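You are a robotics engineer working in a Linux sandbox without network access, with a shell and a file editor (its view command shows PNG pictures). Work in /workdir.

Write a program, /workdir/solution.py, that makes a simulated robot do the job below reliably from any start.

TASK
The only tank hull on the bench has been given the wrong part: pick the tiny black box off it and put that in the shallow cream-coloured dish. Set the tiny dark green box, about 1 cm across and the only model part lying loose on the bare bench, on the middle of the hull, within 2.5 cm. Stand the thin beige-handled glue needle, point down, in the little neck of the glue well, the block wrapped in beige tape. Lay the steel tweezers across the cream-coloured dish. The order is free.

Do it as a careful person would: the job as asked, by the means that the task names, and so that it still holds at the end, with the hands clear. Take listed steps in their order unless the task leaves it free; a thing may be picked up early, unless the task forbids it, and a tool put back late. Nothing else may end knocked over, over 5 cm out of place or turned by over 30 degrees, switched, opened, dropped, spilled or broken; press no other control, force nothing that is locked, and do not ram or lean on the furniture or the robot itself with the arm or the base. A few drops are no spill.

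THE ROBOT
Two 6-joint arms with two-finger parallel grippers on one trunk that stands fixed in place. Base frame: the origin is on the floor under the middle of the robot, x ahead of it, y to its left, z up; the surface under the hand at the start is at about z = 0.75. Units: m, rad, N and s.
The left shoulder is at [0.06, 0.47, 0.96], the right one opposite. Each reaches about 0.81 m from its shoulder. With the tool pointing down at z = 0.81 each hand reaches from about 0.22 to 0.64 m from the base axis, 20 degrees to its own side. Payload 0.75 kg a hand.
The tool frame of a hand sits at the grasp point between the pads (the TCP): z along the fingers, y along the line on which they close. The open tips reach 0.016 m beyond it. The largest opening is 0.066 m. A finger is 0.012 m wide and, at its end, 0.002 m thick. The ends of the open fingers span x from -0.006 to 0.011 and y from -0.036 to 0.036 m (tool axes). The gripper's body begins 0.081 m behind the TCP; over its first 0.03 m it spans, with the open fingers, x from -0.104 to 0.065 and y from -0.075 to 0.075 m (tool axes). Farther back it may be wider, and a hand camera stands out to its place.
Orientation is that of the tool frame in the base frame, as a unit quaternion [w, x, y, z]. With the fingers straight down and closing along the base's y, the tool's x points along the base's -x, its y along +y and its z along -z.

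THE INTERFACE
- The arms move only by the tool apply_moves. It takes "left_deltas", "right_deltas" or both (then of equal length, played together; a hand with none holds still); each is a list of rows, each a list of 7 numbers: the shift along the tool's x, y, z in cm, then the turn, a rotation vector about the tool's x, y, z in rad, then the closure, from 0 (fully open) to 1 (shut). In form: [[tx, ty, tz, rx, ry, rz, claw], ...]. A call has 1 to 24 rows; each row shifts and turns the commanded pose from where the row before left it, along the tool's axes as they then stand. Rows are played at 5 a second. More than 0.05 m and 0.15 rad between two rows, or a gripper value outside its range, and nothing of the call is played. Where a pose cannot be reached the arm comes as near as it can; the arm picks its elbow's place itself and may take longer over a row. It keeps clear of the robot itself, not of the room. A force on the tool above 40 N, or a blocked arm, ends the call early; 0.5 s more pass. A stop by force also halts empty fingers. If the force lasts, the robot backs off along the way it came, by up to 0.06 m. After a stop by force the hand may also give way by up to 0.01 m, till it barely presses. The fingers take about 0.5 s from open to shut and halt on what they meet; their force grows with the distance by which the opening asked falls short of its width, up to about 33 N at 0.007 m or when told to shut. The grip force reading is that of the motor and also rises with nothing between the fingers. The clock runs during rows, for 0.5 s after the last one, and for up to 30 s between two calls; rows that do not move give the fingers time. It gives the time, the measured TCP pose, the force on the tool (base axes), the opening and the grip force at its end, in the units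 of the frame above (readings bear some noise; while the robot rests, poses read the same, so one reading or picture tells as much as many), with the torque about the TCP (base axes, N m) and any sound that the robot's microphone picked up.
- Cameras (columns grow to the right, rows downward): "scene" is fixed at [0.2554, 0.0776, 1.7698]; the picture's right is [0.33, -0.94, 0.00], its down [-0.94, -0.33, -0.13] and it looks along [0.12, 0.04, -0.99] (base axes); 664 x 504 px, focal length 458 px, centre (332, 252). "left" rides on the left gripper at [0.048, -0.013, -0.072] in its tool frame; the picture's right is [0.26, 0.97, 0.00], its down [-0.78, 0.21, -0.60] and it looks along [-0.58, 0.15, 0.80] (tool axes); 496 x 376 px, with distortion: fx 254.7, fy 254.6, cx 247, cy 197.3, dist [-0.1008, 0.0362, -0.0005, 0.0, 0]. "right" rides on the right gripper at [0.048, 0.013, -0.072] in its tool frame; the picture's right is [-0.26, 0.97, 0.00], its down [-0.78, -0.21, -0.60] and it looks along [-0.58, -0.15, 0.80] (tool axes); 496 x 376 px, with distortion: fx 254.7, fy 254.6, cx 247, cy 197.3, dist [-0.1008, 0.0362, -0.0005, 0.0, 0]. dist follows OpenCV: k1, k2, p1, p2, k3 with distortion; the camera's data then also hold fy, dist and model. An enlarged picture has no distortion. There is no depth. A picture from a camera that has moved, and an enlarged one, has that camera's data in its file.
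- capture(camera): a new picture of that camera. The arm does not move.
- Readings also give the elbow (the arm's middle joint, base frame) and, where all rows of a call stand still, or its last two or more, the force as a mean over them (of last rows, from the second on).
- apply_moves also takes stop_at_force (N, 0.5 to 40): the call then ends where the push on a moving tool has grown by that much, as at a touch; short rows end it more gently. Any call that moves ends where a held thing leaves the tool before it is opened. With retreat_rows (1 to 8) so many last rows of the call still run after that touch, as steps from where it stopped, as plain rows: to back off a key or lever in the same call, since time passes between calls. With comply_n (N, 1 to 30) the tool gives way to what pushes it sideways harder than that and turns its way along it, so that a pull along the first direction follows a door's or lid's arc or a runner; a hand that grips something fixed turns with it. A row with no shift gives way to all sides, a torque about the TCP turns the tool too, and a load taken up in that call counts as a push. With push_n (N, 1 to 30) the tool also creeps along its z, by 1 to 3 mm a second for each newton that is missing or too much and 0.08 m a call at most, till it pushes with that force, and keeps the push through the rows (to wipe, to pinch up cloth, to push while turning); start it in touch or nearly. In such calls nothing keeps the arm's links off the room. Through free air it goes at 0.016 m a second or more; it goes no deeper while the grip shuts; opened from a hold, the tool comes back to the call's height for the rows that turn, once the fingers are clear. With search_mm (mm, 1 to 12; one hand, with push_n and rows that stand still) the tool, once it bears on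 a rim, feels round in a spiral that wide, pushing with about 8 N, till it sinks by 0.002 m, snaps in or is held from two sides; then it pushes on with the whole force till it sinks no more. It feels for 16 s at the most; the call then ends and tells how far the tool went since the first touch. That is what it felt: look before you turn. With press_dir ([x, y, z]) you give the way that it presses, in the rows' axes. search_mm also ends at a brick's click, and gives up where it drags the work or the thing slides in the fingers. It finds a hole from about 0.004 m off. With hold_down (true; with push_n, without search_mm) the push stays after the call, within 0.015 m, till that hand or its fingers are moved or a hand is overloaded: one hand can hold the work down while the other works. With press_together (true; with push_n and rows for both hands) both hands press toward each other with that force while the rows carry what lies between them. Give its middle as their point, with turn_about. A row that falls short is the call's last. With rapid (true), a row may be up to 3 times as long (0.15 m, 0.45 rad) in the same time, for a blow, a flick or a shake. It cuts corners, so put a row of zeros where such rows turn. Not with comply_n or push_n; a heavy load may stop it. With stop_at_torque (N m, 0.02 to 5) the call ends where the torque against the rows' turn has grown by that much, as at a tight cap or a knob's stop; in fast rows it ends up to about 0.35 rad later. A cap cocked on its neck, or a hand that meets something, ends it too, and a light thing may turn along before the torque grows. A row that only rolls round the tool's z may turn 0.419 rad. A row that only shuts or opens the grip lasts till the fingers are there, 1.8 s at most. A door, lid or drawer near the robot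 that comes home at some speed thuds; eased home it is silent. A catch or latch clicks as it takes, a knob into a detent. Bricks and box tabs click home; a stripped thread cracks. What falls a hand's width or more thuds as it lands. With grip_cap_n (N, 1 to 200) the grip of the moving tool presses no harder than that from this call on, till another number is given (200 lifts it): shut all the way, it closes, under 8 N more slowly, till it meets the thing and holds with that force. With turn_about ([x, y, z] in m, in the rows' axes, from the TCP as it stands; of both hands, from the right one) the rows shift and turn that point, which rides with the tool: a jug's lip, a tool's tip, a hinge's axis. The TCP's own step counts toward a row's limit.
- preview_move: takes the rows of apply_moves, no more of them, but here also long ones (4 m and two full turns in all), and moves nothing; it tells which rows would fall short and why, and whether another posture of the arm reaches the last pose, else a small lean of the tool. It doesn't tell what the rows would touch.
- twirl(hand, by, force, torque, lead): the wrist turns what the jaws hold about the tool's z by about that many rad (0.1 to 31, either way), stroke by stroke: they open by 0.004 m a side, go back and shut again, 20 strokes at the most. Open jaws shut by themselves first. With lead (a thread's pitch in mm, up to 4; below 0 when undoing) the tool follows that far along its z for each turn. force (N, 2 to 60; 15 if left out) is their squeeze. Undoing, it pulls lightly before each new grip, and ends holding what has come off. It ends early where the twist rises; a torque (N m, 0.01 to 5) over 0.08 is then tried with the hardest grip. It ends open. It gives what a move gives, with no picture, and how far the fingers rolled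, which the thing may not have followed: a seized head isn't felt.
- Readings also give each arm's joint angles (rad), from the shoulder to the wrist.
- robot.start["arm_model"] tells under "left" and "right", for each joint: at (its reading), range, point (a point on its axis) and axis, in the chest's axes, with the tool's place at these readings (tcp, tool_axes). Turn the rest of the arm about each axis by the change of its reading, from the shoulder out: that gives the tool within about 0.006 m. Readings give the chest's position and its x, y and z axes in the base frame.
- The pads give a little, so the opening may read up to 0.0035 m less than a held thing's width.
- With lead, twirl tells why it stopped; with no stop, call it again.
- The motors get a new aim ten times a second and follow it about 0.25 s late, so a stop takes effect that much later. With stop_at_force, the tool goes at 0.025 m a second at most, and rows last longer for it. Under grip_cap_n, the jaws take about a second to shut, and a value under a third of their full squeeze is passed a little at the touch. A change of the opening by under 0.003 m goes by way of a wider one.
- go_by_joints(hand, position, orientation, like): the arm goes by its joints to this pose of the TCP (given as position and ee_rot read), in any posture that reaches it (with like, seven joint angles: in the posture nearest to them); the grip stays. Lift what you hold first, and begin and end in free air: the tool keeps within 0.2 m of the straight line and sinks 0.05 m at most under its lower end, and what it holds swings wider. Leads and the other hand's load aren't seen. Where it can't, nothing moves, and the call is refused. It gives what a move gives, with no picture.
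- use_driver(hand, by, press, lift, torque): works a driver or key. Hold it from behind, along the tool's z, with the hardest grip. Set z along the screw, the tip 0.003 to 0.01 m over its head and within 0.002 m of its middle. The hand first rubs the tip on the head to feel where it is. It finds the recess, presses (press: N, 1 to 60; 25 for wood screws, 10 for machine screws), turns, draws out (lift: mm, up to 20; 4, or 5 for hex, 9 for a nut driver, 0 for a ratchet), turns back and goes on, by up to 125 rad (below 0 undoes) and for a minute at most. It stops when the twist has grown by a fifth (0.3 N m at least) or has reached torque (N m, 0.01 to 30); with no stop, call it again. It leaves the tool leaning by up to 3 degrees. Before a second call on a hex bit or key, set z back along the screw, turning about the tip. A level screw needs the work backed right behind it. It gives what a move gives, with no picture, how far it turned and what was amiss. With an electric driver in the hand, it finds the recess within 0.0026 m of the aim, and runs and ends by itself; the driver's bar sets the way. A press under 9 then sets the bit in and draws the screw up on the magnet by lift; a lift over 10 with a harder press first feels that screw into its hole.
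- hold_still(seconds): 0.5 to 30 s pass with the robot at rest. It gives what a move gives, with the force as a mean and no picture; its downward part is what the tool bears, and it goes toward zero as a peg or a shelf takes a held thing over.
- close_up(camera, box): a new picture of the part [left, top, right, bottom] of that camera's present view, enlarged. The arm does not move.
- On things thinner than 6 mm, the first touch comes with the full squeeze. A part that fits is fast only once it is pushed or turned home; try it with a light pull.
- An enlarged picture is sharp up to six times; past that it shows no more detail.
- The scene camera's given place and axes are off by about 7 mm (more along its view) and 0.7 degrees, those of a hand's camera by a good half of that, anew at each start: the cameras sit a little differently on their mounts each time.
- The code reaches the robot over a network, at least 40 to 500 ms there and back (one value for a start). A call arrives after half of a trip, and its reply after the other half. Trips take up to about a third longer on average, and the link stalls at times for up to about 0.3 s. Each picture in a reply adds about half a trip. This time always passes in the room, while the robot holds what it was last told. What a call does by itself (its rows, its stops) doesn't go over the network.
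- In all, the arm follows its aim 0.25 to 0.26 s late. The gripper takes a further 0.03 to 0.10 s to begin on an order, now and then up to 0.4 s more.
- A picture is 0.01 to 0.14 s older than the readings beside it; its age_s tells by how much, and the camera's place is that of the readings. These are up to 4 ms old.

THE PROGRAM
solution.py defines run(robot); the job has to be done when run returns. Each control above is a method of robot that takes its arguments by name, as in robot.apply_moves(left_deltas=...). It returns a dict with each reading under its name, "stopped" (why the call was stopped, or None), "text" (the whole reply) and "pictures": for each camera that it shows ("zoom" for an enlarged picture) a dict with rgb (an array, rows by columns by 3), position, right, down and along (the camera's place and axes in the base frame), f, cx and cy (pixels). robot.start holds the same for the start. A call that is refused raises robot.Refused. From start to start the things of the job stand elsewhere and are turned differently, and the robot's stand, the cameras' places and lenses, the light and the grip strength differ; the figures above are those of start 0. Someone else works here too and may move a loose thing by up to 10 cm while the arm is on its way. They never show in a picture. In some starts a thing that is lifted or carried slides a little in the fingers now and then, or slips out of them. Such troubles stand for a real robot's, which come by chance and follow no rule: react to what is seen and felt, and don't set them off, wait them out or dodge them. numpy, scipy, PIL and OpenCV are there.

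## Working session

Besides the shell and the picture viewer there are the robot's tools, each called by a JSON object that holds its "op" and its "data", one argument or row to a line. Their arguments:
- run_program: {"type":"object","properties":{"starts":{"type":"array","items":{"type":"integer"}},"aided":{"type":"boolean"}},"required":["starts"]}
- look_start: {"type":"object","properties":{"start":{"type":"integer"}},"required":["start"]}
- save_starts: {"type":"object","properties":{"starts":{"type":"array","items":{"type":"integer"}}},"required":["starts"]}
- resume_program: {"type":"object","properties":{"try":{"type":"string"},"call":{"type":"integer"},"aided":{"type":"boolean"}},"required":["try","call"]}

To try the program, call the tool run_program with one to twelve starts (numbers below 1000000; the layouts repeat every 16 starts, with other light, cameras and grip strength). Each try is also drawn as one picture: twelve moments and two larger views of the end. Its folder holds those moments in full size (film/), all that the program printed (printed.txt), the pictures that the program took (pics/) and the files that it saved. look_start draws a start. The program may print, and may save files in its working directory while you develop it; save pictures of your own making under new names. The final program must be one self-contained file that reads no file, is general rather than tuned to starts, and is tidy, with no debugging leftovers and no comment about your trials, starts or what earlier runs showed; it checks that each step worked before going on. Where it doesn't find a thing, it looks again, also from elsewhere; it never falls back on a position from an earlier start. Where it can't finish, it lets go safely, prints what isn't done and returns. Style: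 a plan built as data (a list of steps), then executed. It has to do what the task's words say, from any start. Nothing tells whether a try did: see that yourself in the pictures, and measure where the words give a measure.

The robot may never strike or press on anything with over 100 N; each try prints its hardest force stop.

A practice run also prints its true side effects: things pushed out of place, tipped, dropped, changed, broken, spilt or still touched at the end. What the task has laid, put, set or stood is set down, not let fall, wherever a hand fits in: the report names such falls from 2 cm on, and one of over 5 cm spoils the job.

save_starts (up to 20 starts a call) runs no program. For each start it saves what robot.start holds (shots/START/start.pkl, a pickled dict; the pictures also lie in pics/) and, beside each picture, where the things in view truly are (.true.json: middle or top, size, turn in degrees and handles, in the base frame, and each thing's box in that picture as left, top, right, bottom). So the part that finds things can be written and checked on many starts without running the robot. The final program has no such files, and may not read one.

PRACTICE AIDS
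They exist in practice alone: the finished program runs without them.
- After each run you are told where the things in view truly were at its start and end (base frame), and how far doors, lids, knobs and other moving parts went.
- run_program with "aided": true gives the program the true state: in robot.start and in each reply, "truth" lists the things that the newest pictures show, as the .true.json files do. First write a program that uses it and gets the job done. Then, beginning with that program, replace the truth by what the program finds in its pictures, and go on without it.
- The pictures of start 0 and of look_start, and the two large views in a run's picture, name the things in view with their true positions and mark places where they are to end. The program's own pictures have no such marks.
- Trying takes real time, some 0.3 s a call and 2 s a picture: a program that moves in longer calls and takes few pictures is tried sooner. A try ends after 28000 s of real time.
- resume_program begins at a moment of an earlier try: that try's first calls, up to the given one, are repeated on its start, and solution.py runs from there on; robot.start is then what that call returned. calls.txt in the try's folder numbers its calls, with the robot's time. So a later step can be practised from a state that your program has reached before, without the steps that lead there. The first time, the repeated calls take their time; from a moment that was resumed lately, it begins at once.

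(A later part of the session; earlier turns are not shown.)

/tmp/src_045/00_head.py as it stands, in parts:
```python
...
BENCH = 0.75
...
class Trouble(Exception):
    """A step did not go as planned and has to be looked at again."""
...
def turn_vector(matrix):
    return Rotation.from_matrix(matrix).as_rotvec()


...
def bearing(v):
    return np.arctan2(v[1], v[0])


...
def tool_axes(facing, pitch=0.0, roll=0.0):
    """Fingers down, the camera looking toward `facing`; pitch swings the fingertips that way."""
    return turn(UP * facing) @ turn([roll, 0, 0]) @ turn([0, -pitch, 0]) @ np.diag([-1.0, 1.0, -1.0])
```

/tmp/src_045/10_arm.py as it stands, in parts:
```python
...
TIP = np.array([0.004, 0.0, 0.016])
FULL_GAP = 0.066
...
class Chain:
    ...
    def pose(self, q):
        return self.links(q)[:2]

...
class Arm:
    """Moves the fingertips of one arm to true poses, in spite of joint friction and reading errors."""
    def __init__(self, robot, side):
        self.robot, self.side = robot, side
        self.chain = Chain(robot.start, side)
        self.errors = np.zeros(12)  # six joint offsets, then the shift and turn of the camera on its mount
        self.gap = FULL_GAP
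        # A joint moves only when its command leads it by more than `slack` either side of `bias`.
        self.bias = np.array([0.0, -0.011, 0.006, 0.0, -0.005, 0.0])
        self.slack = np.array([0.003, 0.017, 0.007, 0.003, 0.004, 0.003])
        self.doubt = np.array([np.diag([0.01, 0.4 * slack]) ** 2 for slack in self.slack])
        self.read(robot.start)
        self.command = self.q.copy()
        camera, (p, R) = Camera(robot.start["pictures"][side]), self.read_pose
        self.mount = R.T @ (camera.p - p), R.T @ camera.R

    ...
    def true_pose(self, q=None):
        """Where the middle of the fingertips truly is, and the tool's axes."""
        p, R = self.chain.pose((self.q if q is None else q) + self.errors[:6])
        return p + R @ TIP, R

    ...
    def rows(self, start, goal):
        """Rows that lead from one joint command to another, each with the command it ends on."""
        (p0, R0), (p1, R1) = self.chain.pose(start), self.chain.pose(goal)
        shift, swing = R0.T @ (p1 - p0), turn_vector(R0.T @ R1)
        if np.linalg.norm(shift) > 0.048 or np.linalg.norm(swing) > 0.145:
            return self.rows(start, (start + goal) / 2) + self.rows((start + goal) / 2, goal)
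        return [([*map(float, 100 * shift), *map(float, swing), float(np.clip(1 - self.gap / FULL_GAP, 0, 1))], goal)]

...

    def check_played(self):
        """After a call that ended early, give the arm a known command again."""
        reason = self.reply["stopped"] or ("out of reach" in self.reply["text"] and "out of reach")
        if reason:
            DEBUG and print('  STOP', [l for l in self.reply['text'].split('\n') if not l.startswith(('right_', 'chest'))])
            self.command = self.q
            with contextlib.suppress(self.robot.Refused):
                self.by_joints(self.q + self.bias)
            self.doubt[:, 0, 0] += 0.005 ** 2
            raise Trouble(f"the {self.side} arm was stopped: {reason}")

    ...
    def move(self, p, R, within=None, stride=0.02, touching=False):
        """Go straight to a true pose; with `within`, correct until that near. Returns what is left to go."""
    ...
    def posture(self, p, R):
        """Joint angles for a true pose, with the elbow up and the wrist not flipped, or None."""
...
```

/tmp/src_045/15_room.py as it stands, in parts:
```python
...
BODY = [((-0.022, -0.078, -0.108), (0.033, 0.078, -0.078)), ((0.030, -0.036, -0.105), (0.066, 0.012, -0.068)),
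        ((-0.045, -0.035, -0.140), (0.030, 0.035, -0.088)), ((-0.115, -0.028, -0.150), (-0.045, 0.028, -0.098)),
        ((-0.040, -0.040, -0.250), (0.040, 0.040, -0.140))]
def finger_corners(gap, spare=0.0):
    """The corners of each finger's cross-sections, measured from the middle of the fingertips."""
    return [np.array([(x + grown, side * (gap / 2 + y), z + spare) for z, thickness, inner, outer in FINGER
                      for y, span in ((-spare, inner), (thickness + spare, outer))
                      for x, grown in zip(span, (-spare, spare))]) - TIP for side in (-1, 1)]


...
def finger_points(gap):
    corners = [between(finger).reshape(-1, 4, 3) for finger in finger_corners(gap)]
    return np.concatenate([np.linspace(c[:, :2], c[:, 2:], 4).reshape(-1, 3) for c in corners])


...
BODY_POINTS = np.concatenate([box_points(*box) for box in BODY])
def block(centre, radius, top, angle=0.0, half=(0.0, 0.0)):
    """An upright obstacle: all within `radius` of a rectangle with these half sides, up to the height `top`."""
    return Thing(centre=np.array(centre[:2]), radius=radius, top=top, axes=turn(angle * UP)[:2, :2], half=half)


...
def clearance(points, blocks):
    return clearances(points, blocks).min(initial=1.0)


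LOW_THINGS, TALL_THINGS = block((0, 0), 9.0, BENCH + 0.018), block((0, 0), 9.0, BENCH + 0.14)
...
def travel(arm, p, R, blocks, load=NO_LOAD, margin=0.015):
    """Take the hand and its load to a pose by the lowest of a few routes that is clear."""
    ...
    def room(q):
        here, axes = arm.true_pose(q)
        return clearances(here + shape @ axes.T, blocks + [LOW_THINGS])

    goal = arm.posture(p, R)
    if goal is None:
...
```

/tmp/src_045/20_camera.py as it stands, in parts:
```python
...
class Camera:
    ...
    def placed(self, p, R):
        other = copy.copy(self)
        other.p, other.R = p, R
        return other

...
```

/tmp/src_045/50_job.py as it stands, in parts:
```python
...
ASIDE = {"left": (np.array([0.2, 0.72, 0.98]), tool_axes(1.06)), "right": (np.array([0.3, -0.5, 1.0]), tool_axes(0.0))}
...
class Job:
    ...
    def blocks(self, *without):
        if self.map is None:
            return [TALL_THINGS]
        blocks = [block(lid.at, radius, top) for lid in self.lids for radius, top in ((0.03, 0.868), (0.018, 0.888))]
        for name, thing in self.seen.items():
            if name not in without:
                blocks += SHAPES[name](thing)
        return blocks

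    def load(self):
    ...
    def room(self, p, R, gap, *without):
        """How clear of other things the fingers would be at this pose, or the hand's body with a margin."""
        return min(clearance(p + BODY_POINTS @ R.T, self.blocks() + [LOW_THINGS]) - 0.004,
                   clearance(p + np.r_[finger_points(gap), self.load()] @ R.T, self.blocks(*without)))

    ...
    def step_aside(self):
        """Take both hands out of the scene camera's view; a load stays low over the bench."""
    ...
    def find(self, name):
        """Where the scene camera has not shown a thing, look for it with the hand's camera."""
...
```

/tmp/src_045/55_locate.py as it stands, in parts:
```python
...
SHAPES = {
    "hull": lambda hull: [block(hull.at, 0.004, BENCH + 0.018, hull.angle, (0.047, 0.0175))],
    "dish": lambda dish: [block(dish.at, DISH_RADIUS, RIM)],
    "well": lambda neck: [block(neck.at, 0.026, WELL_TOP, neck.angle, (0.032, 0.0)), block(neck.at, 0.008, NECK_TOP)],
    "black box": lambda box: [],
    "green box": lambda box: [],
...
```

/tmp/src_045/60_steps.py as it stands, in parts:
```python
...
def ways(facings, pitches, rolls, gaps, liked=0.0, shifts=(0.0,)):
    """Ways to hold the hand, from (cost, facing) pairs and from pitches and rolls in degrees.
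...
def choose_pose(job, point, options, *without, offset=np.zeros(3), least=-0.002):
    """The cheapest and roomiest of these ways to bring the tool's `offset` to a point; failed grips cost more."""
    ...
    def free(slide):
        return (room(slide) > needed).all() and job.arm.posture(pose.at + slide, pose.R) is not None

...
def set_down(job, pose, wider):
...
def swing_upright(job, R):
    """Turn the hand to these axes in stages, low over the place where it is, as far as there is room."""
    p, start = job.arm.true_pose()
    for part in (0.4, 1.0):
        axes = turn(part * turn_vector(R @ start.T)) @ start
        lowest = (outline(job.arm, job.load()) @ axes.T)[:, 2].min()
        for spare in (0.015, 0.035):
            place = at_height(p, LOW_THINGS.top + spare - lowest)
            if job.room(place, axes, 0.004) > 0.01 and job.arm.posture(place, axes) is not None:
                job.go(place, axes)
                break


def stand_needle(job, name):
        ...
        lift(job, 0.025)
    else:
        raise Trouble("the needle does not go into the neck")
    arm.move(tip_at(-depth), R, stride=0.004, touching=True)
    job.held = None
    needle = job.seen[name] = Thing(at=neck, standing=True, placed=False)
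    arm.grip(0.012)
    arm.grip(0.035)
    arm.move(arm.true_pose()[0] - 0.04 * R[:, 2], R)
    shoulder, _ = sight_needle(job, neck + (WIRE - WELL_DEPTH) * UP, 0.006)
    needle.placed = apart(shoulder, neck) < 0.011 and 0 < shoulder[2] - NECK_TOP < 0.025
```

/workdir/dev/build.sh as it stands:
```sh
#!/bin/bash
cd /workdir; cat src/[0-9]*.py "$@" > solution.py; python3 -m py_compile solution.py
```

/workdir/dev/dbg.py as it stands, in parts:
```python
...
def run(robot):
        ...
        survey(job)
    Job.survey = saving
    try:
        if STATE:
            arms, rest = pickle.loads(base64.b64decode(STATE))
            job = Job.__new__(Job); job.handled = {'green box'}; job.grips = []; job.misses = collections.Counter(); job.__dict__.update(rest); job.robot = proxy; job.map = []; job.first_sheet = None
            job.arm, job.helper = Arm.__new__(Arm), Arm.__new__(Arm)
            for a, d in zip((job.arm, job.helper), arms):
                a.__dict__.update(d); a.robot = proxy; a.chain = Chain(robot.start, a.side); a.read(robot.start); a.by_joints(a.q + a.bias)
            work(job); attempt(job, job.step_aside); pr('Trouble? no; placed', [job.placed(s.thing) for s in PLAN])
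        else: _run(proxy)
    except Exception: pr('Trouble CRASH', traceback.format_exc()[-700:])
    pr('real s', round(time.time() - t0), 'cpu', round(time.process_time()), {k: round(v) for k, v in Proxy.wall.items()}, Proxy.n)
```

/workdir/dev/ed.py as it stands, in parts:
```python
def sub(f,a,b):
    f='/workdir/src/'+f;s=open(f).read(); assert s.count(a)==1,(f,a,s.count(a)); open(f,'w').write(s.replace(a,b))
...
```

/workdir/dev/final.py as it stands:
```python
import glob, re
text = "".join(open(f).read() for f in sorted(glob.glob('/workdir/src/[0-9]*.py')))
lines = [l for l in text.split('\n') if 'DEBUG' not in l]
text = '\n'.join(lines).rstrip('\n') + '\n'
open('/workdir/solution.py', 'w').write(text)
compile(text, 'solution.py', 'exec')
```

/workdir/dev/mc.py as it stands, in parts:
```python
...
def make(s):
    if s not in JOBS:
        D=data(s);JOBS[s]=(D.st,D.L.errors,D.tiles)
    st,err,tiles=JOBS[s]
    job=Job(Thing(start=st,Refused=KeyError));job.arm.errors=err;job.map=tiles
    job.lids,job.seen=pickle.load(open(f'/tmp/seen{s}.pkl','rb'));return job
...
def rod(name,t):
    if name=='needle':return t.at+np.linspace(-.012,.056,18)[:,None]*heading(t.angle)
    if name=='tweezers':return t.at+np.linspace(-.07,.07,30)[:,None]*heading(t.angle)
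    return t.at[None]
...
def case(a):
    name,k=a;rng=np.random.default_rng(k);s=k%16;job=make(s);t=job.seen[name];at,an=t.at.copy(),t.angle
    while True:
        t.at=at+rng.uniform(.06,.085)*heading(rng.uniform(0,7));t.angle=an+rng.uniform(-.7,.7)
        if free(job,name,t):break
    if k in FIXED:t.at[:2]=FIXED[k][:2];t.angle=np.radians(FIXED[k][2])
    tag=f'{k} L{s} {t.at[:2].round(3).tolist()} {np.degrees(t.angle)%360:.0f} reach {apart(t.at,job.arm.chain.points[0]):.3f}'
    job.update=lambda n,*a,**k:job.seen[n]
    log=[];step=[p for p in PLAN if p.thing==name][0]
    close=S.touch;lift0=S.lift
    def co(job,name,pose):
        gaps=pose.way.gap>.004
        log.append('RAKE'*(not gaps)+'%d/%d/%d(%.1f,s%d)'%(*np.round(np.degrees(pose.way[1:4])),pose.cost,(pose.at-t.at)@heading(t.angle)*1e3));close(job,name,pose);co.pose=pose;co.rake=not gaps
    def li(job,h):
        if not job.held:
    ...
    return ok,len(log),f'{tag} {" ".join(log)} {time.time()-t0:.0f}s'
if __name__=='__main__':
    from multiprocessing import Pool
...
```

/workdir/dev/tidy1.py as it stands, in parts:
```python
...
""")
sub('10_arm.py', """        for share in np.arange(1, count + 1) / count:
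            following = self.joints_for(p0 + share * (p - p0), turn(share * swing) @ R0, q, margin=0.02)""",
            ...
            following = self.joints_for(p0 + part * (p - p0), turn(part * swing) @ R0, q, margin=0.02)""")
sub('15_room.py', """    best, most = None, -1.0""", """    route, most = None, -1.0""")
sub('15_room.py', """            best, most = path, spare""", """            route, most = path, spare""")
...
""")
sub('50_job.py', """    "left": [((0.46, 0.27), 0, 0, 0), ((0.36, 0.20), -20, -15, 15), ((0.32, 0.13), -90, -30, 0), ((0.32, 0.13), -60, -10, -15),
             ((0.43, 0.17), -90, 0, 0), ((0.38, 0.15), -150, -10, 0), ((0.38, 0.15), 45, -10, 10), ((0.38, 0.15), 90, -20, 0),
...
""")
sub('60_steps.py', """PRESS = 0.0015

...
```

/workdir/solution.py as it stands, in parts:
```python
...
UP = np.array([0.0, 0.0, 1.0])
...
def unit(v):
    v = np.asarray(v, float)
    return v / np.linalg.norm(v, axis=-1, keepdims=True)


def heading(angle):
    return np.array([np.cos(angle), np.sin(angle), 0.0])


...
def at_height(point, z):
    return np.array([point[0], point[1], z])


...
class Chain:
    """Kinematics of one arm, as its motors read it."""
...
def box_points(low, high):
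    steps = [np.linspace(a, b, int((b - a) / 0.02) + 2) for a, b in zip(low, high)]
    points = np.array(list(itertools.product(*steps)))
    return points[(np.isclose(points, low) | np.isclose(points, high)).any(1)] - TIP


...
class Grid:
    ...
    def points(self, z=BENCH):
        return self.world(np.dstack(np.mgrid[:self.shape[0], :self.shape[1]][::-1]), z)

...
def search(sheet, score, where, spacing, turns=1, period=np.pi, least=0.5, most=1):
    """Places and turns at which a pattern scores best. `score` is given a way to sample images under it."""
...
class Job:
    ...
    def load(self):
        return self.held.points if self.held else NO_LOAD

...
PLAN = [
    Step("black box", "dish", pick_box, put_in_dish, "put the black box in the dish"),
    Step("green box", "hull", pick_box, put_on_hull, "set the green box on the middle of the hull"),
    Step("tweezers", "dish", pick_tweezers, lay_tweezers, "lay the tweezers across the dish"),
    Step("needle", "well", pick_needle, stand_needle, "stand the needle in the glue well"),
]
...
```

```bash
cd /workdir/dev && python3 - <<'E'
from ed import *
sub('10_arm.py',"""        self.gap = FULL_GAP
""","""        self.gap = FULL_GAP
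        self.wariness = 0.008
""")
sub('10_arm.py',"""            self.command = self.q
            with contextlib""","""            self.wariness += 0.015 * ("robot's body" in self.reply["text"])
            self.command = self.q
            with contextlib""")
sub('10_arm.py',"""    def check_played(self):
""","""    def own_body(self):
        \"\"\"The blocks around the robot's plinth and this arm's post that the hand has to keep out of.\"\"\"
        shoulder = self.chain.points[1]
        return [block((0, 0), 0.184 + self.wariness, 0.834 + self.wariness, half=(0.0, abs(shoulder[1]))),
                block(shoulder, 0.076 + self.wariness, shoulder[2] + 0.018 + self.wariness)]

    def check_played(self):
""")
sub('15_room.py',"blocks + [LOW_THINGS])\n\n    goal","blocks + [LOW_THINGS] + arm.own_body())\n\n    goal")
sub('50_job.py',"""        return min(clearance(p + BODY_POINTS @ R.T, self.blocks() + [LOW_THINGS]) - 0.004,
""","""        return min(clearance(p + BODY_POINTS @ R.T, self.blocks() + [LOW_THINGS] + self.arm.own_body()) - 0.004,
""")
sub('60_steps.py','''low over the place where it is, as far as there is room."""''','''low over the bench and as near by as there is room."""''')
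sub('60_steps.py',"""        for spare in (0.015, 0.035):
            place = at_height(p, LOW_THINGS.top + spare - lowest)
""","""        for outward, spare in itertools.product((0.0, 0.03, 0.06, 0.09, 0.12), (0.015, 0.035)):
            place = at_height(p + outward * heading(0.0), LOW_THINGS.top + spare - lowest)
""")
E
sed -i 's/a.__dict__.update(d); a.robot/a.wariness = 0.008; a.__dict__.update(d); a.robot/' dbg.py
cat > mcb.py <<'E'
"""Offline: whole steps with moved things; the least clearance of every path from the fitted body."""
from mc import *
import mc
corners=np.array([c for lo,hi in BODY for c in itertools.product(*zip(lo,hi))])-TIP
FIT=[block((0,0),.184,.834,0,(0,.47)),block((.06,.47),.076,.978)]
def follow(self,path,**o):
    q0=self.q
    for q in path:
        p,R=self.chain.pose(q);c=clearance(p+R@TIP+np.r_[corners,np.concatenate(finger_corners(self.gap))[::3]]@R.T,FIT)
        if c<self.worst[0]:self.worst=(c,[f.name for f in traceback.extract_stack()[3:-2] if f.filename.endswith('solution.py')],q)
    self.q=np.array(path[-1]);return q0,self.q,np.zeros(6)
import traceback
Arm.follow=follow
def sn(job,sh,wire):
    if not job.held:return sh,-UP
    return sh,job.arm.true_pose()[1]@unit(job.held.points[-1]-job.held.points[0])
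S.sight_needle=sn
def case2(a):
    name,k=a;rng=np.random.default_rng(k);s=k%16;job=make(s);t=job.seen[name];at,an=t.at.copy(),t.angle
    job.arm.worst=job.helper.worst=(1,'',0)
    while True:
        t.at=at+rng.uniform(.0,.1)*heading(rng.uniform(0,7));t.angle=an+rng.uniform(-.9,.9)
        if free(job,name,t) and rod(name,t)[:,0].min()>.225:break
    if k==232:t.at[:2]=.2724,.1005;t.angle=np.radians(113)
    def upd(n,P,around=None,radius=None):
        if n not in job.seen:job.seen[n]=Thing(at=around,placed=True)
        return job.seen[n]
    job.update=upd;step=[p for p in PLAN if p.thing==name][0];msg='ok'
    tag=f'{k} L{s} {t.at[:2].round(3).tolist()} {np.degrees(t.angle)%360:.0f}'
    try:
        job.step_aside();step.pick(job,name)
        if k%3==0:job.step_aside()
        step.put(job,name);job.step_aside()
    except Trouble as e:msg=str(e)[:60]
    w=job.arm.worst
    return msg,w[0],f'{tag} {msg} {w[0]*1e3:.0f} {w[1]}'
if __name__=='__main__':
    from multiprocessing import Pool
    name,n=sys.argv[1],sys.argv[2];ks=range(int(n)) if n.isdigit() else eval(n);c=collections.Counter();W=[]
    with Pool(2) as p:
        for msg,w,r in p.imap(case2,[(name,k) for k in ks]):
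            c[msg[:25]]+=1;W.append(w)
            if msg!='ok' and 'awkward' not in msg or w<.018 or len(sys.argv)>3:print(r,flush=True)
    print(name,dict(c),np.percentile(W,[0,5,25,50]).round(3))
E
export OMP_NUM_THREADS=1; cd ..; cp /tmp/solution_045.py solution.py; cd dev; echo OLD; timeout 280 python3 mcb.py needle "[232]+list(range(40))"; python3 final.py; echo NEW; timeout 280 python3 mcb.py needle "[232]+list(range(40))"
```

```text
OLD
232 L8 [0.272, 0.1] 113 ok -11 ['stand_needle', 'swing_upright', 'go']
0 L0 [0.303, 0.175] 43 ok -10 ['pick_needle', 'grasp', 'close_on']
1 L1 [0.274, 0.191] 82 ok -19 ['stand_needle', 'swing_upright', 'go']
2 L2 [0.323, 0.135] 122 ok 7 ['stand_needle', 'swing_upright', 'go']
3 L3 [0.331, 0.123] 121 ok -6 ['stand_needle']
4 L4 [0.307, 0.103] 77 ok -9 ['stand_needle']
6 L6 [0.273, 0.148] 76 ok -13 ['stand_needle']
7 L7 [0.385, 0.112] 119 ok -19 ['stand_needle']
8 L8 [0.348, 0.134] 71 ok -1 ['stand_needle']
9 L9 [0.278, 0.192] 101 ok 6 ['stand_needle', 'swing_upright', 'go']
10 L10 [0.332, 0.21] 124 ok -4 ['stand_needle']
11 L11 [0.309, 0.11] 100 ok -5 ['step_aside', 'park']
13 L13 [0.402, 0.09] 122 the needle needs a new grip 60 ['stand_needle', 'upright_axes', 'set_aside', 'set_down', 'touch_down', 'bear_on']
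14 L14 [0.245, 0.159] 111 ok -21 ['stand_needle', 'go']
15 L15 [0.372, 0.076] 73 ok -14 ['stand_needle']
16 L0 [0.267, 0.121] 48 ok -19 ['pick_needle', 'grasp', 'close_on', 'touch', 'touch_down', 'bear_on']
17 L1 [0.365, 0.19] 96 ok -9 ['stand_needle']
18 L2 [0.348, 0.074] 67 ok 1 ['stand_needle', 'swing_upright', 'go']
19 L3 [0.328, 0.119] 113 ok -2 ['step_aside', 'park']
20 L4 [0.283, 0.108] 51 ok -9 ['stand_needle']
21 L5 [0.289, 0.047] 112 ok -12 ['stand_needle']
22 L6 [0.319, 0.148] 47 ok -13 ['stand_needle']
23 L7 [0.321, 0.101] 127 ok -21 ['stand_needle']
24 L8 [0.29, 0.124] 97 ok -1 ['stand_needle']
25 L9 [0.331, 0.114] 61 ok 2 ['stand_needle']
26 L10 [0.317, 0.164] 46 ok -4 ['stand_needle']
27 L11 [0.28, 0.171] 51 ok -21 ['pick_needle', 'grasp', 'close_on', 'touch', 'touch_down', 'bear_on']
29 L13 [0.315, 0.113] 92 ok -3 ['step_aside', 'park']
30 L14 [0.29, 0.115] 48 ok -15 ['pick_needle', 'grasp', 'close_on', 'touch', 'touch_down', 'bear_on']
32 L0 [0.313, 0.102] 77 ok -7 ['stand_needle']
33 L1 [0.299, 0.081] 132 ok -14 ['stand_needle']
35 L3 [0.298, 0.112] 135 ok -15 ['stand_needle', 'swing_upright', 'go']
36 L4 [0.294, 0.117] 130 ok -9 ['stand_needle']
37 L5 [0.281, 0.172] 85 ok -11 ['stand_needle', 'go']
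38 L6 [0.304, 0.159] 112 ok -13 ['stand_needle']
39 L7 [0.282, 0.083] 53 ok -23 ['pick_needle', 'grasp', 'close_on', 'touch', 'touch_down', 'bear_on']
needle {'ok': 36, 'the needle lay awkwardly;': 4, 'the needle needs a new gr': 1} [-0.02 -0.02 -0.01 -0.01]
NEW
6 L6 [0.273, 0.148] 76 ok 18 ['stand_needle']
13 L13 [0.402, 0.09] 122 the needle needs a new grip 60 ['stand_needle', 'upright_axes', 'set_aside', 'set_down', 'touch_down', 'bear_on']
21 L5 [0.289, 0.047] 112 ok 11 ['pick_needle', 'grasp', 'close_on', 'touch', 'touch_down', 'bear_on']
22 L6 [0.319, 0.148] 47 ok 16 ['stand_needle']
23 L7 [0.321, 0.101] 127 ok 18 ['stand_needle']
30 L14 [0.29, 0.115] 48 ok 13 ['stand_needle']
39 L7 [0.282, 0.083] 53 ok 16 ['pick_needle', 'grasp', 'close_on', 'touch', 'touch_down', 'bear_on']
needle {'ok': 36, 'the needle lay awkwardly;': 4, 'the needle needs a new gr': 1} [0.01 0.02 0.02 0.02]
```

```bash
cd /workdir && cat > dev/probe_body.py <<'E'
def run(robot):
    import pickle
    arm = Arm(robot, "left"); rng = np.random.default_rng(2); out = []
    arm.wariness = -0.05
    helper = Arm(robot, "right")
    travel(helper, *ASIDE["right"], [TALL_THINGS])
    for phase, (p0, R0, N) in enumerate([(np.array([0.36, 0.25, 0.91]), tool_axes(-0.7), 500), (np.array([0.38, 0.08, 0.92]), tool_axes(-0.9, 1.2), 700)]):
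        travel(arm, p0, R0, [TALL_THINGS])
        n = 0
        while n < N:
            R = tool_axes(rng.uniform(-3.1, 2), rng.uniform(-0.6, 1.5), rng.uniform(-0.45, 0.45))
            if phase and n % 2: R = tool_axes(rng.uniform(-1.8, 0.3), rng.uniform(0.9, 1.5), rng.uniform(-0.1, 0.1))
            p = np.array([rng.uniform(0.17, 0.36), rng.uniform(-0.1, 0.4 if n % 4 else 0.75), rng.uniform(0.75, 0.86)])
            pts = p + np.r_[BODY_POINTS, finger_points(0.066)] @ R.T
            if pts[:, 2].min() < 0.72 or clearance(pts, [block((0, 0), 0.184, 0.834, 0, (0, 0.47)), block((0.06, 0.47), 0.076, 0.978)]) > -0.005:
                continue
            q = arm.posture(p, R)
            if q is None or q[4] * arm.q[4] < 0:
                continue
            qs = arm.command + (q - arm.command) * (1 - np.linspace(1, 0, 25)[:, None] ** 1.6); rows = []
            for a, b in zip(qs, qs[1:]):
                (pa, Ra), (pb, Rb) = arm.chain.pose(a), arm.chain.pose(b)
                rows.append([*map(float, 100 * Ra.T @ (pb - pa)), *map(float, turn_vector(Ra.T @ Rb)), 0.0])
            try: text = robot.preview_move(left_deltas=rows)["text"]
            except robot.Refused as e: text = 'REFUSED ' + str(e)
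            out.append((qs, text)); n += 1
    pickle.dump((out, {k: v for k, v in robot.start.items() if k != 'pictures'}), open('body.pkl', 'wb'))
E
dev/build.sh dev/probe_body.py
```

```text
(no output)
```

{"op": "run_program", "data": {
  "starts": [0],
  "aided": true
}}

```text
start 0: the program ran to its end; ended at 150 s after 1205 calls; force stops 0; side effects: none; picture: runs/049_start0/film.png
truly, at the start (base frame, m): glue needle middle [0.32, 0.136, 0.752], turned 0.0 degrees; taped glue well middle [0.327, 0.0, 0.769], turned -90.0 degrees; stowage box middle [0.43, 0.17, 0.765], turned -90.0 degrees; dish flaps top [0.495, 0.288, 0.751], turned 132.0 degrees; stowage box middle [0.388, 0.277, 0.751], turned -45.0 degrees; glue-stained reject hull middle [0.43, 0.17, 0.759], turned 0.0 degrees; steel tweezers middle [0.668, 0.197, 0.754], turned 152.0 degrees; taped flap dish middle [0.495, 0.288, 0.756], turned 132.0 degrees; lid middle [0.474, -0.002, 0.868], turned 70.0 degrees; lid middle [0.5, 0.05, 0.878], turned -134.0 degrees; glue bottle middle [0.474, -0.002, 0.811], turned 70.0 degrees; glue remover bottle middle [0.5, 0.05, 0.816], turned -134.0 degrees; hatch cover middle [0.383, -0.066, 0.752], turned -90.0 degrees; hatch cover middle [0.395, -0.06, 0.752], turned -50.0 degrees; black dipping cap middle [0.274, 0.023, 0.754], turned -90.0 degrees; hatch cover middle [0.404, -0.069, 0.755], turned -20.0 degrees
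truly, at the end (base frame, m): taped glue well middle [0.327, 0.0, 0.769], turned -90.0 degrees; stowage box middle [0.43, 0.17, 0.765], turned -90.0 degrees; dish flaps top [0.495, 0.288, 0.751], turned 132.0 degrees; stowage box middle [0.388, 0.277, 0.751], turned -45.0 degrees; glue-stained reject hull middle [0.43, 0.17, 0.759], turned 0.0 degrees; steel tweezers middle [0.668, 0.197, 0.754], turned 152.0 degrees; taped flap dish middle [0.495, 0.288, 0.756], turned 132.0 degrees; lid middle [0.5, 0.05, 0.878], turned -134.0 degrees; lid middle [0.474, -0.002, 0.868], turned 70.0 degrees; glue remover bottle middle [0.5, 0.05, 0.816], turned -134.0 degrees; glue bottle middle [0.474, -0.002, 0.811], turned 70.0 degrees; black dipping cap middle [0.274, 0.023, 0.754], turned -90.0 degrees; wheel dish middle [0.407, -0.079, 0.757], turned -90.0 degrees; hook dish middle [0.261, -0.063, 0.757], turned -90.0 degrees; domed cream lid middle [0.484, -0.091, 0.779], turned -90.0 degrees; hair tie middle [0.483, -0.094, 0.752]
```

```bash
cd /workdir && cp /tmp/solution_045.py solution.py && cd dev && export OMP_NUM_THREADS=1 && cat > body4.py <<'E'
import sys,pickle,re,collections
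sys.path.insert(0,'/workdir')
from solution import *
from scipy.optimize import minimize
out,st=pickle.load(open('/workdir/runs/048_start0/body.pkl','rb'))
out+=pickle.load(open('/workdir/runs/049_start0/body.pkl','rb'))[0]
ch=Chain(st,'left')
last,bad,fine=[],[],[]
for qs,t in out:
    m=re.search(r"row (\d+): the arm would meet",t)
    if t.startswith('every'):fine.append(qs[-1])
    elif m:k=int(m.group(1));bad.append(qs[k]);last.append(qs[k-1])
def poses(Q):
    P=[ch.pose(q) for q in Q];return np.array([p for p,R in P]),np.array([R for p,R in P])
G,B=poses(last+fine),poses(bad)
def outside(a,b):return np.where((a>0)&(b>0),np.hypot(a,b),np.maximum(a,b))
def cl(PR,pts,rad,x):
    A=PR[0][:,None]+np.einsum('nij,kj->nki',PR[1],pts)
    a=outside(outside(A[...,0]-x[0],abs(A[...,1])-x[1]),A[...,2]-x[2])-rad
    b=outside(np.hypot(A[...,0]-.06,A[...,1]-.47)-x[3],A[...,2]-x[4])-rad
    return np.minimum(a,b)
if __name__=='__main__':
    print(len(fine),len(bad))
    # which single point of the tool frame best explains the boundary: my own shape, part by part
    parts=[box_points(*b)+TIP for b in BODY]+[finger_points(.066)+TIP]
    def value(PR,x):return np.array([cl(PR,p,0,x).min(1)+s for p,s in zip(cs,x[5:])])
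    cs=[np.array(list(itertools.product(*zip(lo,hi)))) for lo,hi in BODY]+[np.concatenate(finger_corners(.066))[::2]+TIP]
    def loss(x):return np.maximum(value(B,x).min(0),0).mean()+np.maximum(-value(G,x).min(0),0).mean()
    x=np.r_[.18,.65,.84,.08,.98,np.zeros(6)]
    for _ in range(2):x=minimize(loss,x,method='Powell',options=dict(maxfev=1500,xtol=1e-3,direc=.02*np.eye(len(x)))).x
    print(x.round(3),loss(x));b,g=value(B,x),value(G,x)
    print('bad',np.percentile(b.min(0),[0,10,50,90,95,99,100]).round(3),np.bincount(b.argmin(0)));print('ok',np.percentile(g.min(0),[0,1,5,10,25,50]).round(3))
E
timeout 500 python3 body4.py
```

```text
590 1130
[ 0.165  0.598  0.83   0.077  0.937 -0.     0.001 -0.002 -0.001  0.009
 -0.017] 0.003287222020495549
bad [-0.032 -0.013 -0.004  0.006  0.009  0.018  0.036] [271 331  29  11 119 369]
ok [-0.028 -0.015 -0.009 -0.006 -0.002  0.004]
```

```bash
cd /workdir/dev && export OMP_NUM_THREADS=1 && cat > body5.py <<'E'
from body4 import *
extra=np.array([[1.26,.339,2.515,.572,-.92,-.18],[-1.098,.195,2.637,.962,1.204,-2.615],[-1.054,.157,2.644,.913,1.166,-2.498]])
Bq=np.array(bad);hand=np.array([R[2,2]>-.6 for R in B[1]])
cs=[box_points(*b)+TIP for b in BODY]+[finger_points(.066)[::3]+TIP]
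def value(PR,x):return np.array([cl(PR,p,0,x).min(1) for p in cs])
x=np.array([.165,.6,.83,.077,.95])
b,g=value(B,x),value(G,x)
for k in range(6):
    m=b.argmin(0)==k;print(k,m.sum(),np.percentile(b.min(0)[m],[5,25,50,75,95,100]).round(3))
print('steep',np.percentile(b.min(0)[hand],[5,25,50,75,95,100]).round(3),np.bincount(b.argmin(0)[hand]))
print('extra',value(poses(extra),x).round(3).T)
for neck in ((.327,.006),(.347,.042),(.365,.042),(.316,.003)):
  for f in (-30,-45,-60,-75):
    R=tool_axes(np.radians(f),np.radians(68));p=np.array([*neck,.789-.031+.054])-R@TIP
    print(neck,f,value((p[None],R[None]),x).round(3).T[0])
E
python3 body5.py
```

```text
0 252 [-0.014 -0.008 -0.005  0.002  0.007  0.018]
1 344 [-0.017 -0.012 -0.006 -0.002  0.003  0.017]
2 1 [-0.004 -0.004 -0.004 -0.004 -0.004 -0.004]
3 12 [-0.026 -0.013 -0.008 -0.002  0.006  0.011]
4 199 [-0.027 -0.02  -0.015 -0.01  -0.002  0.022]
5 322 [-0.002  0.003  0.006  0.008  0.012  0.029]
steep [-0.021 -0.013 -0.008 -0.002  0.006  0.022] [206 280   1   1 194  26]
extra [[0.027 0.    0.035 0.11  0.045 0.029]
 [0.024 0.012 0.052 0.091 0.067 0.029]
 [0.019 0.014 0.055 0.092 0.068 0.025]]
(0.327, 0.006) -30 [0.014 0.027 0.02  0.094 0.009 0.041]
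(0.327, 0.006) -45 [0.018 0.041 0.032 0.101 0.017 0.042]
(0.327, 0.006) -60 [0.032 0.063 0.057 0.114 0.036 0.05 ]
(0.327, 0.006) -75 [0.054 0.092 0.09  0.132 0.073 0.066]
(0.347, 0.042) -30 [0.034 0.047 0.035 0.103 0.017 0.061]
(0.347, 0.042) -45 [0.038 0.061 0.051 0.112 0.027 0.062]
(0.347, 0.042) -60 [0.052 0.083 0.076 0.127 0.049 0.07 ]
(0.347, 0.042) -75 [0.074 0.112 0.109 0.149 0.09  0.086]
(0.365, 0.042) -30 [0.052 0.065 0.051 0.113 0.025 0.079]
(0.365, 0.042) -45 [0.056 0.079 0.068 0.123 0.036 0.08 ]
(0.365, 0.042) -60 [0.07  0.101 0.094 0.14  0.06  0.088]
(0.365, 0.042) -75 [0.092 0.13  0.127 0.164 0.106 0.104]
(0.316, 0.003) -30 [0.003 0.016 0.016 0.09  0.007 0.03 ]
(0.316, 0.003) -45 [0.007 0.03  0.024 0.095 0.013 0.031]
(0.316, 0.003) -60 [0.021 0.052 0.046 0.107 0.029 0.039]
(0.316, 0.003) -75 [0.043 0.081 0.079 0.123 0.064 0.055]
```

```bash
cd /workdir/dev && export OMP_NUM_THREADS=1 && python3 - <<'E'
from ed import *
sub('10_arm.py',"self.wariness = 0.008","self.wariness = 0.0")
sub('10_arm.py',"""        shoulder = self.chain.points[1]
        return [block((0, 0), 0.184 + self.wariness, 0.834 + self.wariness, half=(0.0, abs(shoulder[1]))),
                block(shoulder, 0.076 + self.wariness, shoulder[2] + 0.018 + self.wariness)]
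""","""        shoulder, more = self.chain.points[1], self.wariness
        return [block((0, 0), more, 0.83 + more, half=(0.165, 0.6)), block(shoulder, 0.085 + more, shoulder[2] + more)]
""")
sub('15_room.py',"blocks + [LOW_THINGS] + arm.own_body())\n\n    goal","blocks + [LOW_THINGS])\n\n    goal")
sub('50_job.py',"self.blocks() + [LOW_THINGS] + self.arm.own_body()) - 0.004","self.blocks() + [LOW_THINGS]) - 0.004")
sub('50_job.py',"""                blocks += SHAPES[name](thing)
        return blocks
""","""                blocks += SHAPES[name](thing)
        return blocks + self.arm.own_body()
""")
E
sed -i 's/a.wariness = 0.008/a.wariness = 0.0/' dbg.py
sed -i 's/^FIT=.*/FIT=[block((0,0),0,.83,0,(.165,.6)),block((.06,.47),.08,.95)]/; s/w<.018/w<.011/' mcb.py
python3 final.py; (timeout 200 python3 plan.py | cut -c1-200); timeout 300 python3 mcb.py needle "[232]+list(range(40))"
```

```text
0 90/0/0(0.1) -15/0/0(0.0) top55 | -45/0/0(0.0) -90/0/0(0.0) top55 | 331/35/0(0.8) 0/35/0(0.7) top54 | 270/-22/0(0.1) -45/68/0(0.0) top109 |
1 -90/0/0(0.1) -15/0/0(0.0) top56 | -27/0/0(0.0) -89/0/0(0.0) top56 | 22/25/-10(1.2) 0/25/0(0.5) top57 | 270/-22/0(0.1) -45/68/0(0.0) top110 |
2 90/0/0(0.1) -45/0/0(0.0) top55 | -45/0/0(0.0) 90/0/0(0.1) top55 | 332/25/-10(0.9) 0/25/0(0.5) top56 | 270/-10/8(0.4) -45/75/0(0.8) top110 |
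3 -92/0/0(0.0) -15/0/0(0.0) top55 | 23/0/0(0.1) -89/0/0(0.0) top55 | 324/35/0(0.8) -75/35/0(0.7) top54 | 270/-22/0(0.1) -45/68/0(0.0) top109 |
4 90/0/0(0.1) -15/0/0(0.0) top55 | -39/0/0(0.0) -90/0/0(0.1) top55 | 308/30/0(1.4) -45/30/0(0.6) top55 | 270/-22/0(0.1) -60/68/0(0.1) top109 |
5 93/0/0(0.1) -15/0/0(0.0) top56 | -74/0/0(0.0) 91/0/0(0.1) top56 | 176/-20/0(0.5) -105/-20/0(0.4) top70 | 270/-22/0(0.1) -45/68/0(0.0) top110 |
6 -94/0/0(0.0) -15/0/0(0.0) top56 | -53/0/0(0.0) -90/0/0(0.0) top56 | 363/35/0(1.2) -60/35/0(0.7) top90 | 269/-22/0(0.1) -60/68/0(0.1) top110 |
7 -90/0/0(0.0) -15/16/0(0.3) top57 | -104/0/0(0.1) -90/0/0(0.0) top55 | 329/35/0(0.9) -30/35/0(0.6) top54 | 270/-22/0(0.1) -45/68/0(0.0) top109 |
8 90/0/0(0.1) -15/16/0(0.3) top57 | 14/0/0(0.1) 90/0/0(0.1) top55 | TROUBLE the tweezers lay awkwardly; now for a new grip 270/-22/0(0.1) -45/68/0(0.0) top109 |
9 90/0/0(0.1) -15/0/0(0.0) top56 | -8/0/0(0.0) 90/0/0(0.1) top56 | TROUBLE the tweezers lay awkwardly; now for a new grip 270/-22/0(0.1) -45/68/0(0.0) top109 |
10 -90/0/0(0.1) -15/0/0(0.0) top55 | -72/0/0(0.0) -90/0/0(0.0) top55 | 217/-25/10(1.1) -15/-25/0(0.4) top70 | 270/-22/0(0.1) -45/68/0(0.0) top109 |
11 90/0/0(0.1) -15/8/0(0.1) top57 | 37/0/0(0.1) 90/0/0(0.1) top55 | 84/-15/-10(0.6) -105/-15/0(0.3) top70 | 270/-22/0(0.1) -45/68/0(0.0) top110 |
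12 90/0/0(0.1) -15/0/0(0.0) top55 | 360/0/0(0.0) 89/0/0(0.1) top55 | 536/0/-10(0.8) -15/0/0(0.0) top69 | 270/-22/0(0.1) -45/68/0(0.0) top109 |
13 -90/0/0(0.0) -15/0/0(0.0) top55 | -45/0/0(0.0) -89/0/0(0.0) top55 | 322/35/-5(1.4) -60/35/0(0.7) top54 | 270/-22/0(0.1) -45/68/0(0.0) top109 |
14 90/0/0(0.1) -15/0/0(0.0) top55 | -67/0/0(0.0) 90/0/0(0.1) top55 | 347/25/0(0.5) 15/25/0(0.5) top56 | 270/-22/0(0.1) -60/68/0(0.1) top110 |
15 90/0/0(0.1) -15/0/0(0.0) top55 | -74/0/0(0.0) 90/0/0(0.1) top55 | 302/25/0(0.5) 0/25/0(0.5) top56 | 270/-22/0(0.1) -60/68/0(0.1) top110 |
232 L8 [0.272, 0.1] 113 ok 11 ['stand_needle']
1 L1 [0.274, 0.191] 82 ok 7 ['stand_needle']
3 L3 [0.331, 0.123] 121 ok 11 ['stand_needle', 'swing_upright', 'go']
8 L8 [0.348, 0.134] 71 ok 11 ['stand_needle']
10 L10 [0.332, 0.21] 124 ok 7 ['stand_needle']
13 L13 [0.402, 0.09] 122 the needle needs a new grip 79 ['stand_needle', 'upright_axes', 'set_aside', 'set_down', 'touch_down', 'bear_on']
21 L5 [0.289, 0.047] 112 ok 11 ['pick_needle', 'grasp', 'close_on', 'touch', 'touch_down', 'bear_on']
23 L7 [0.321, 0.101] 127 ok 5 ['stand_needle']
24 L8 [0.29, 0.124] 97 ok 10 ['stand_needle']
26 L10 [0.317, 0.164] 46 ok 7 ['stand_needle']
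30 L14 [0.29, 0.115] 48 ok 9 ['stand_needle']
35 L3 [0.298, 0.112] 135 ok 11 ['stand_needle', 'swing_upright', 'go']
39 L7 [0.282, 0.083] 53 ok 5 ['stand_needle']
needle {'ok': 36, 'the needle lay awkwardly;': 4, 'the needle needs a new gr': 1} [0.01 0.01 0.01 0.02]
```

```bash
cd /workdir/dev && export OMP_NUM_THREADS=1 && python3 - <<'E'
from ed import *
sub('60_steps.py',"arm.move(arm.true_pose()[0] - 0.04 * R[:, 2], R)","arm.move(arm.true_pose()[0] - 0.04 * R[:, 2] + 0.015 * UP, R)")
E
python3 final.py; timeout 200 python3 mcb.py needle "[232,1,10,23,26,30,39]" all; timeout 200 python3 mcb.py "green box" 48; cd ..; dev/res.sh 046_start232 236
```

```text
232 L8 [0.272, 0.1] 113 ok 16 ['stand_needle']
1 L1 [0.274, 0.191] 82 ok 7 ['stand_needle', 'swing_upright', 'go']
10 L10 [0.332, 0.21] 124 ok 15 ['stand_needle']
23 L7 [0.321, 0.101] 127 ok 13 ['stand_needle']
26 L10 [0.317, 0.164] 46 ok 15 ['stand_needle']
30 L14 [0.29, 0.115] 48 ok 11 ['stand_needle', 'swing_upright', 'go']
39 L7 [0.282, 0.083] 53 ok 9 ['pick_needle', 'grasp', 'close_on', 'touch', 'touch_down', 'bear_on']
needle {'ok': 7} [0.01 0.01 0.01 0.01]
green box {'ok': 48} [0.01 0.02 0.05 0.07]
```

{"op": "resume_program", "data": {
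  "try": "045_start232",
  "call": 294
}}

```text
start 232: the program ran to its end; ended at 755 s after 77 calls; force stops 0; side effects: none; picture: runs/050_start232/film.png
truly, at the start (base frame, m): glue needle middle [0.32, 0.136, 0.752], turned 0.0 degrees; taped glue well middle [0.327, 0.0, 0.769], turned -90.0 degrees; stowage box middle [0.43, 0.17, 0.765], turned -90.0 degrees; dish flaps top [0.634, 0.259, 0.751], turned 117.0 degrees; stowage box middle [0.286, 0.234, 0.751], turned -168.0 degrees; glue-stained reject hull middle [0.43, 0.17, 0.759], turned 0.0 degrees; steel tweezers middle [0.646, 0.118, 0.754], turned -125.0 degrees; taped flap dish middle [0.634, 0.259, 0.756], turned 117.0 degrees; lid middle [0.474, -0.002, 0.868], turned 70.0 degrees; lid middle [0.5, 0.05, 0.878], turned -134.0 degrees; black dipping cap middle [0.274, 0.023, 0.754], turned -90.0 degrees; hook dish middle [0.261, -0.063, 0.757], turned -90.0 degrees; glue bottle middle [0.474, -0.002, 0.811], turned 70.0 degrees; plate dish middle [0.33, -0.134, 0.757], turned -90.0 degrees; wheel dish middle [0.407, -0.079, 0.757], turned -90.0 degrees; glue remover bottle middle [0.5, 0.05, 0.816], turned -134.0 degrees
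truly, at the end (base frame, m): glue needle middle [0.322, 0.007, 0.789], turned 158.0 degrees; taped glue well middle [0.327, 0.0, 0.769], turned -90.0 degrees; dish flaps top [0.633, 0.256, 0.751], turned 117.0 degrees; stowage box middle [0.43, 0.168, 0.765], turned -88.0 degrees; glue-stained reject hull middle [0.433, 0.166, 0.759], turned 0.0 degrees; steel tweezers middle [0.629, 0.256, 0.767], turned -150.0 degrees; taped flap dish middle [0.633, 0.256, 0.756], turned 117.0 degrees; counting scale middle [0.31, -0.68, 0.759], turned -87.0 degrees; reject bin middle [0.555, -0.47, 0.813], turned -90.0 degrees; counting scale tare button middle [0.227, -0.739, 0.769], slid to -0.0 (shut 0.0, open 0.002); hatch dish middle [0.286, -0.221, 0.757], turned -90.0 degrees; masking tape middle [0.605, -0.32, 0.762], turned -90.0 degrees
truly, parts that move: counting scale tare button slides from 0 (shut) to 2 (open) mm: -0 at the start, -0 to -0 on the way, -0 at the end; tweezer arm turns from 0 (shut) to 6 (open) degrees: -0 at the start, -0 to -0 on the way, -0 at the end; dial turns from 0 (shut) to 355 (open) degrees: 0 at the start, 0 to 0 on the way, 0 at the end
Trouble? no; placed [True, True, np.True_, np.True_]
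```

```bash
cd /workdir && cat > dev/shuffle.py <<'E'
TRIES = 9
_do_step = do_step
_left = {}
def do_step(job, step):
    rng = _left.setdefault('rng', np.random.default_rng(int(abs(job.robot.start['left_force'][2] * 1000 + job.robot.start['right_force'][0] * 770 + job.robot.start['pictures']['scene']['rgb'].sum()))))
    n = _left.setdefault(step.thing, {'black box': 0, 'green box': 1, 'tweezers': 1, 'needle': 2}[step.thing])
    if job.held:
        return _do_step(job, step)
    job.find(step.thing)
    if job.placed(step.thing):
        return
    job.find(step.holder)
    step.pick(job, step.thing)
    if n:
        _left[step.thing] -= 1
        p, R = job.arm.true_pose()
        home = _left.setdefault('home' + step.thing, at_height(p, BENCH))
        facing = bearing(np.cross(R[:, 1], UP))
        dy = job.seen['hull'].at[1] - .17
        others = [block((x, y + dy), r, .77) for x, y, r in [(.274, .023, .022), (.261, -.063, .042), (.407, -.079, .045), (.33, -.134, .045), (.485, -.085, .03)]] + [block((.57, -.085 + dy), 0.002, .77, 0, (.045, .04))]
        others += [block(t.at, .012, .77, t.angle, (.05 * (k == 'needle'), 0)) for k, t in job.seen.items() if k in ('needle', 'green box')]
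        for _ in range(200):
            spot = home + rng.uniform(.05, .1) * heading(rng.uniform(0, 7))
            try: pose = choose_pose(job, spot, ways([(0.0, facing + rng.uniform(-.8, .8))], [np.degrees(job.held.pitch)], [0], [0.024]), least=0.004)
            except Trouble: continue
            pts = pose.at + np.r_[job.load(), finger_points(0.024)] @ pose.R.T
            if clearance(pts, others) > 0.004 and (pose.at + job.load() @ pose.R.T)[:, 0].min() > 0.225: break
        else: return step.put(job, step.thing)
        set_down(job, pose, 0.012)
        raise Trouble(f"(test) {step.thing} laid at {pose.at[:2].round(3)} {np.degrees(pose.way.facing):.0f}")
    if rng.random() < 0.35:
        raise Trouble(f"(test) pause with the {step.thing}")
    step.put(job, step.thing)
E
dev/build.sh dev/shuffle.py dev/dbg.py
```

```text
(no output)
```

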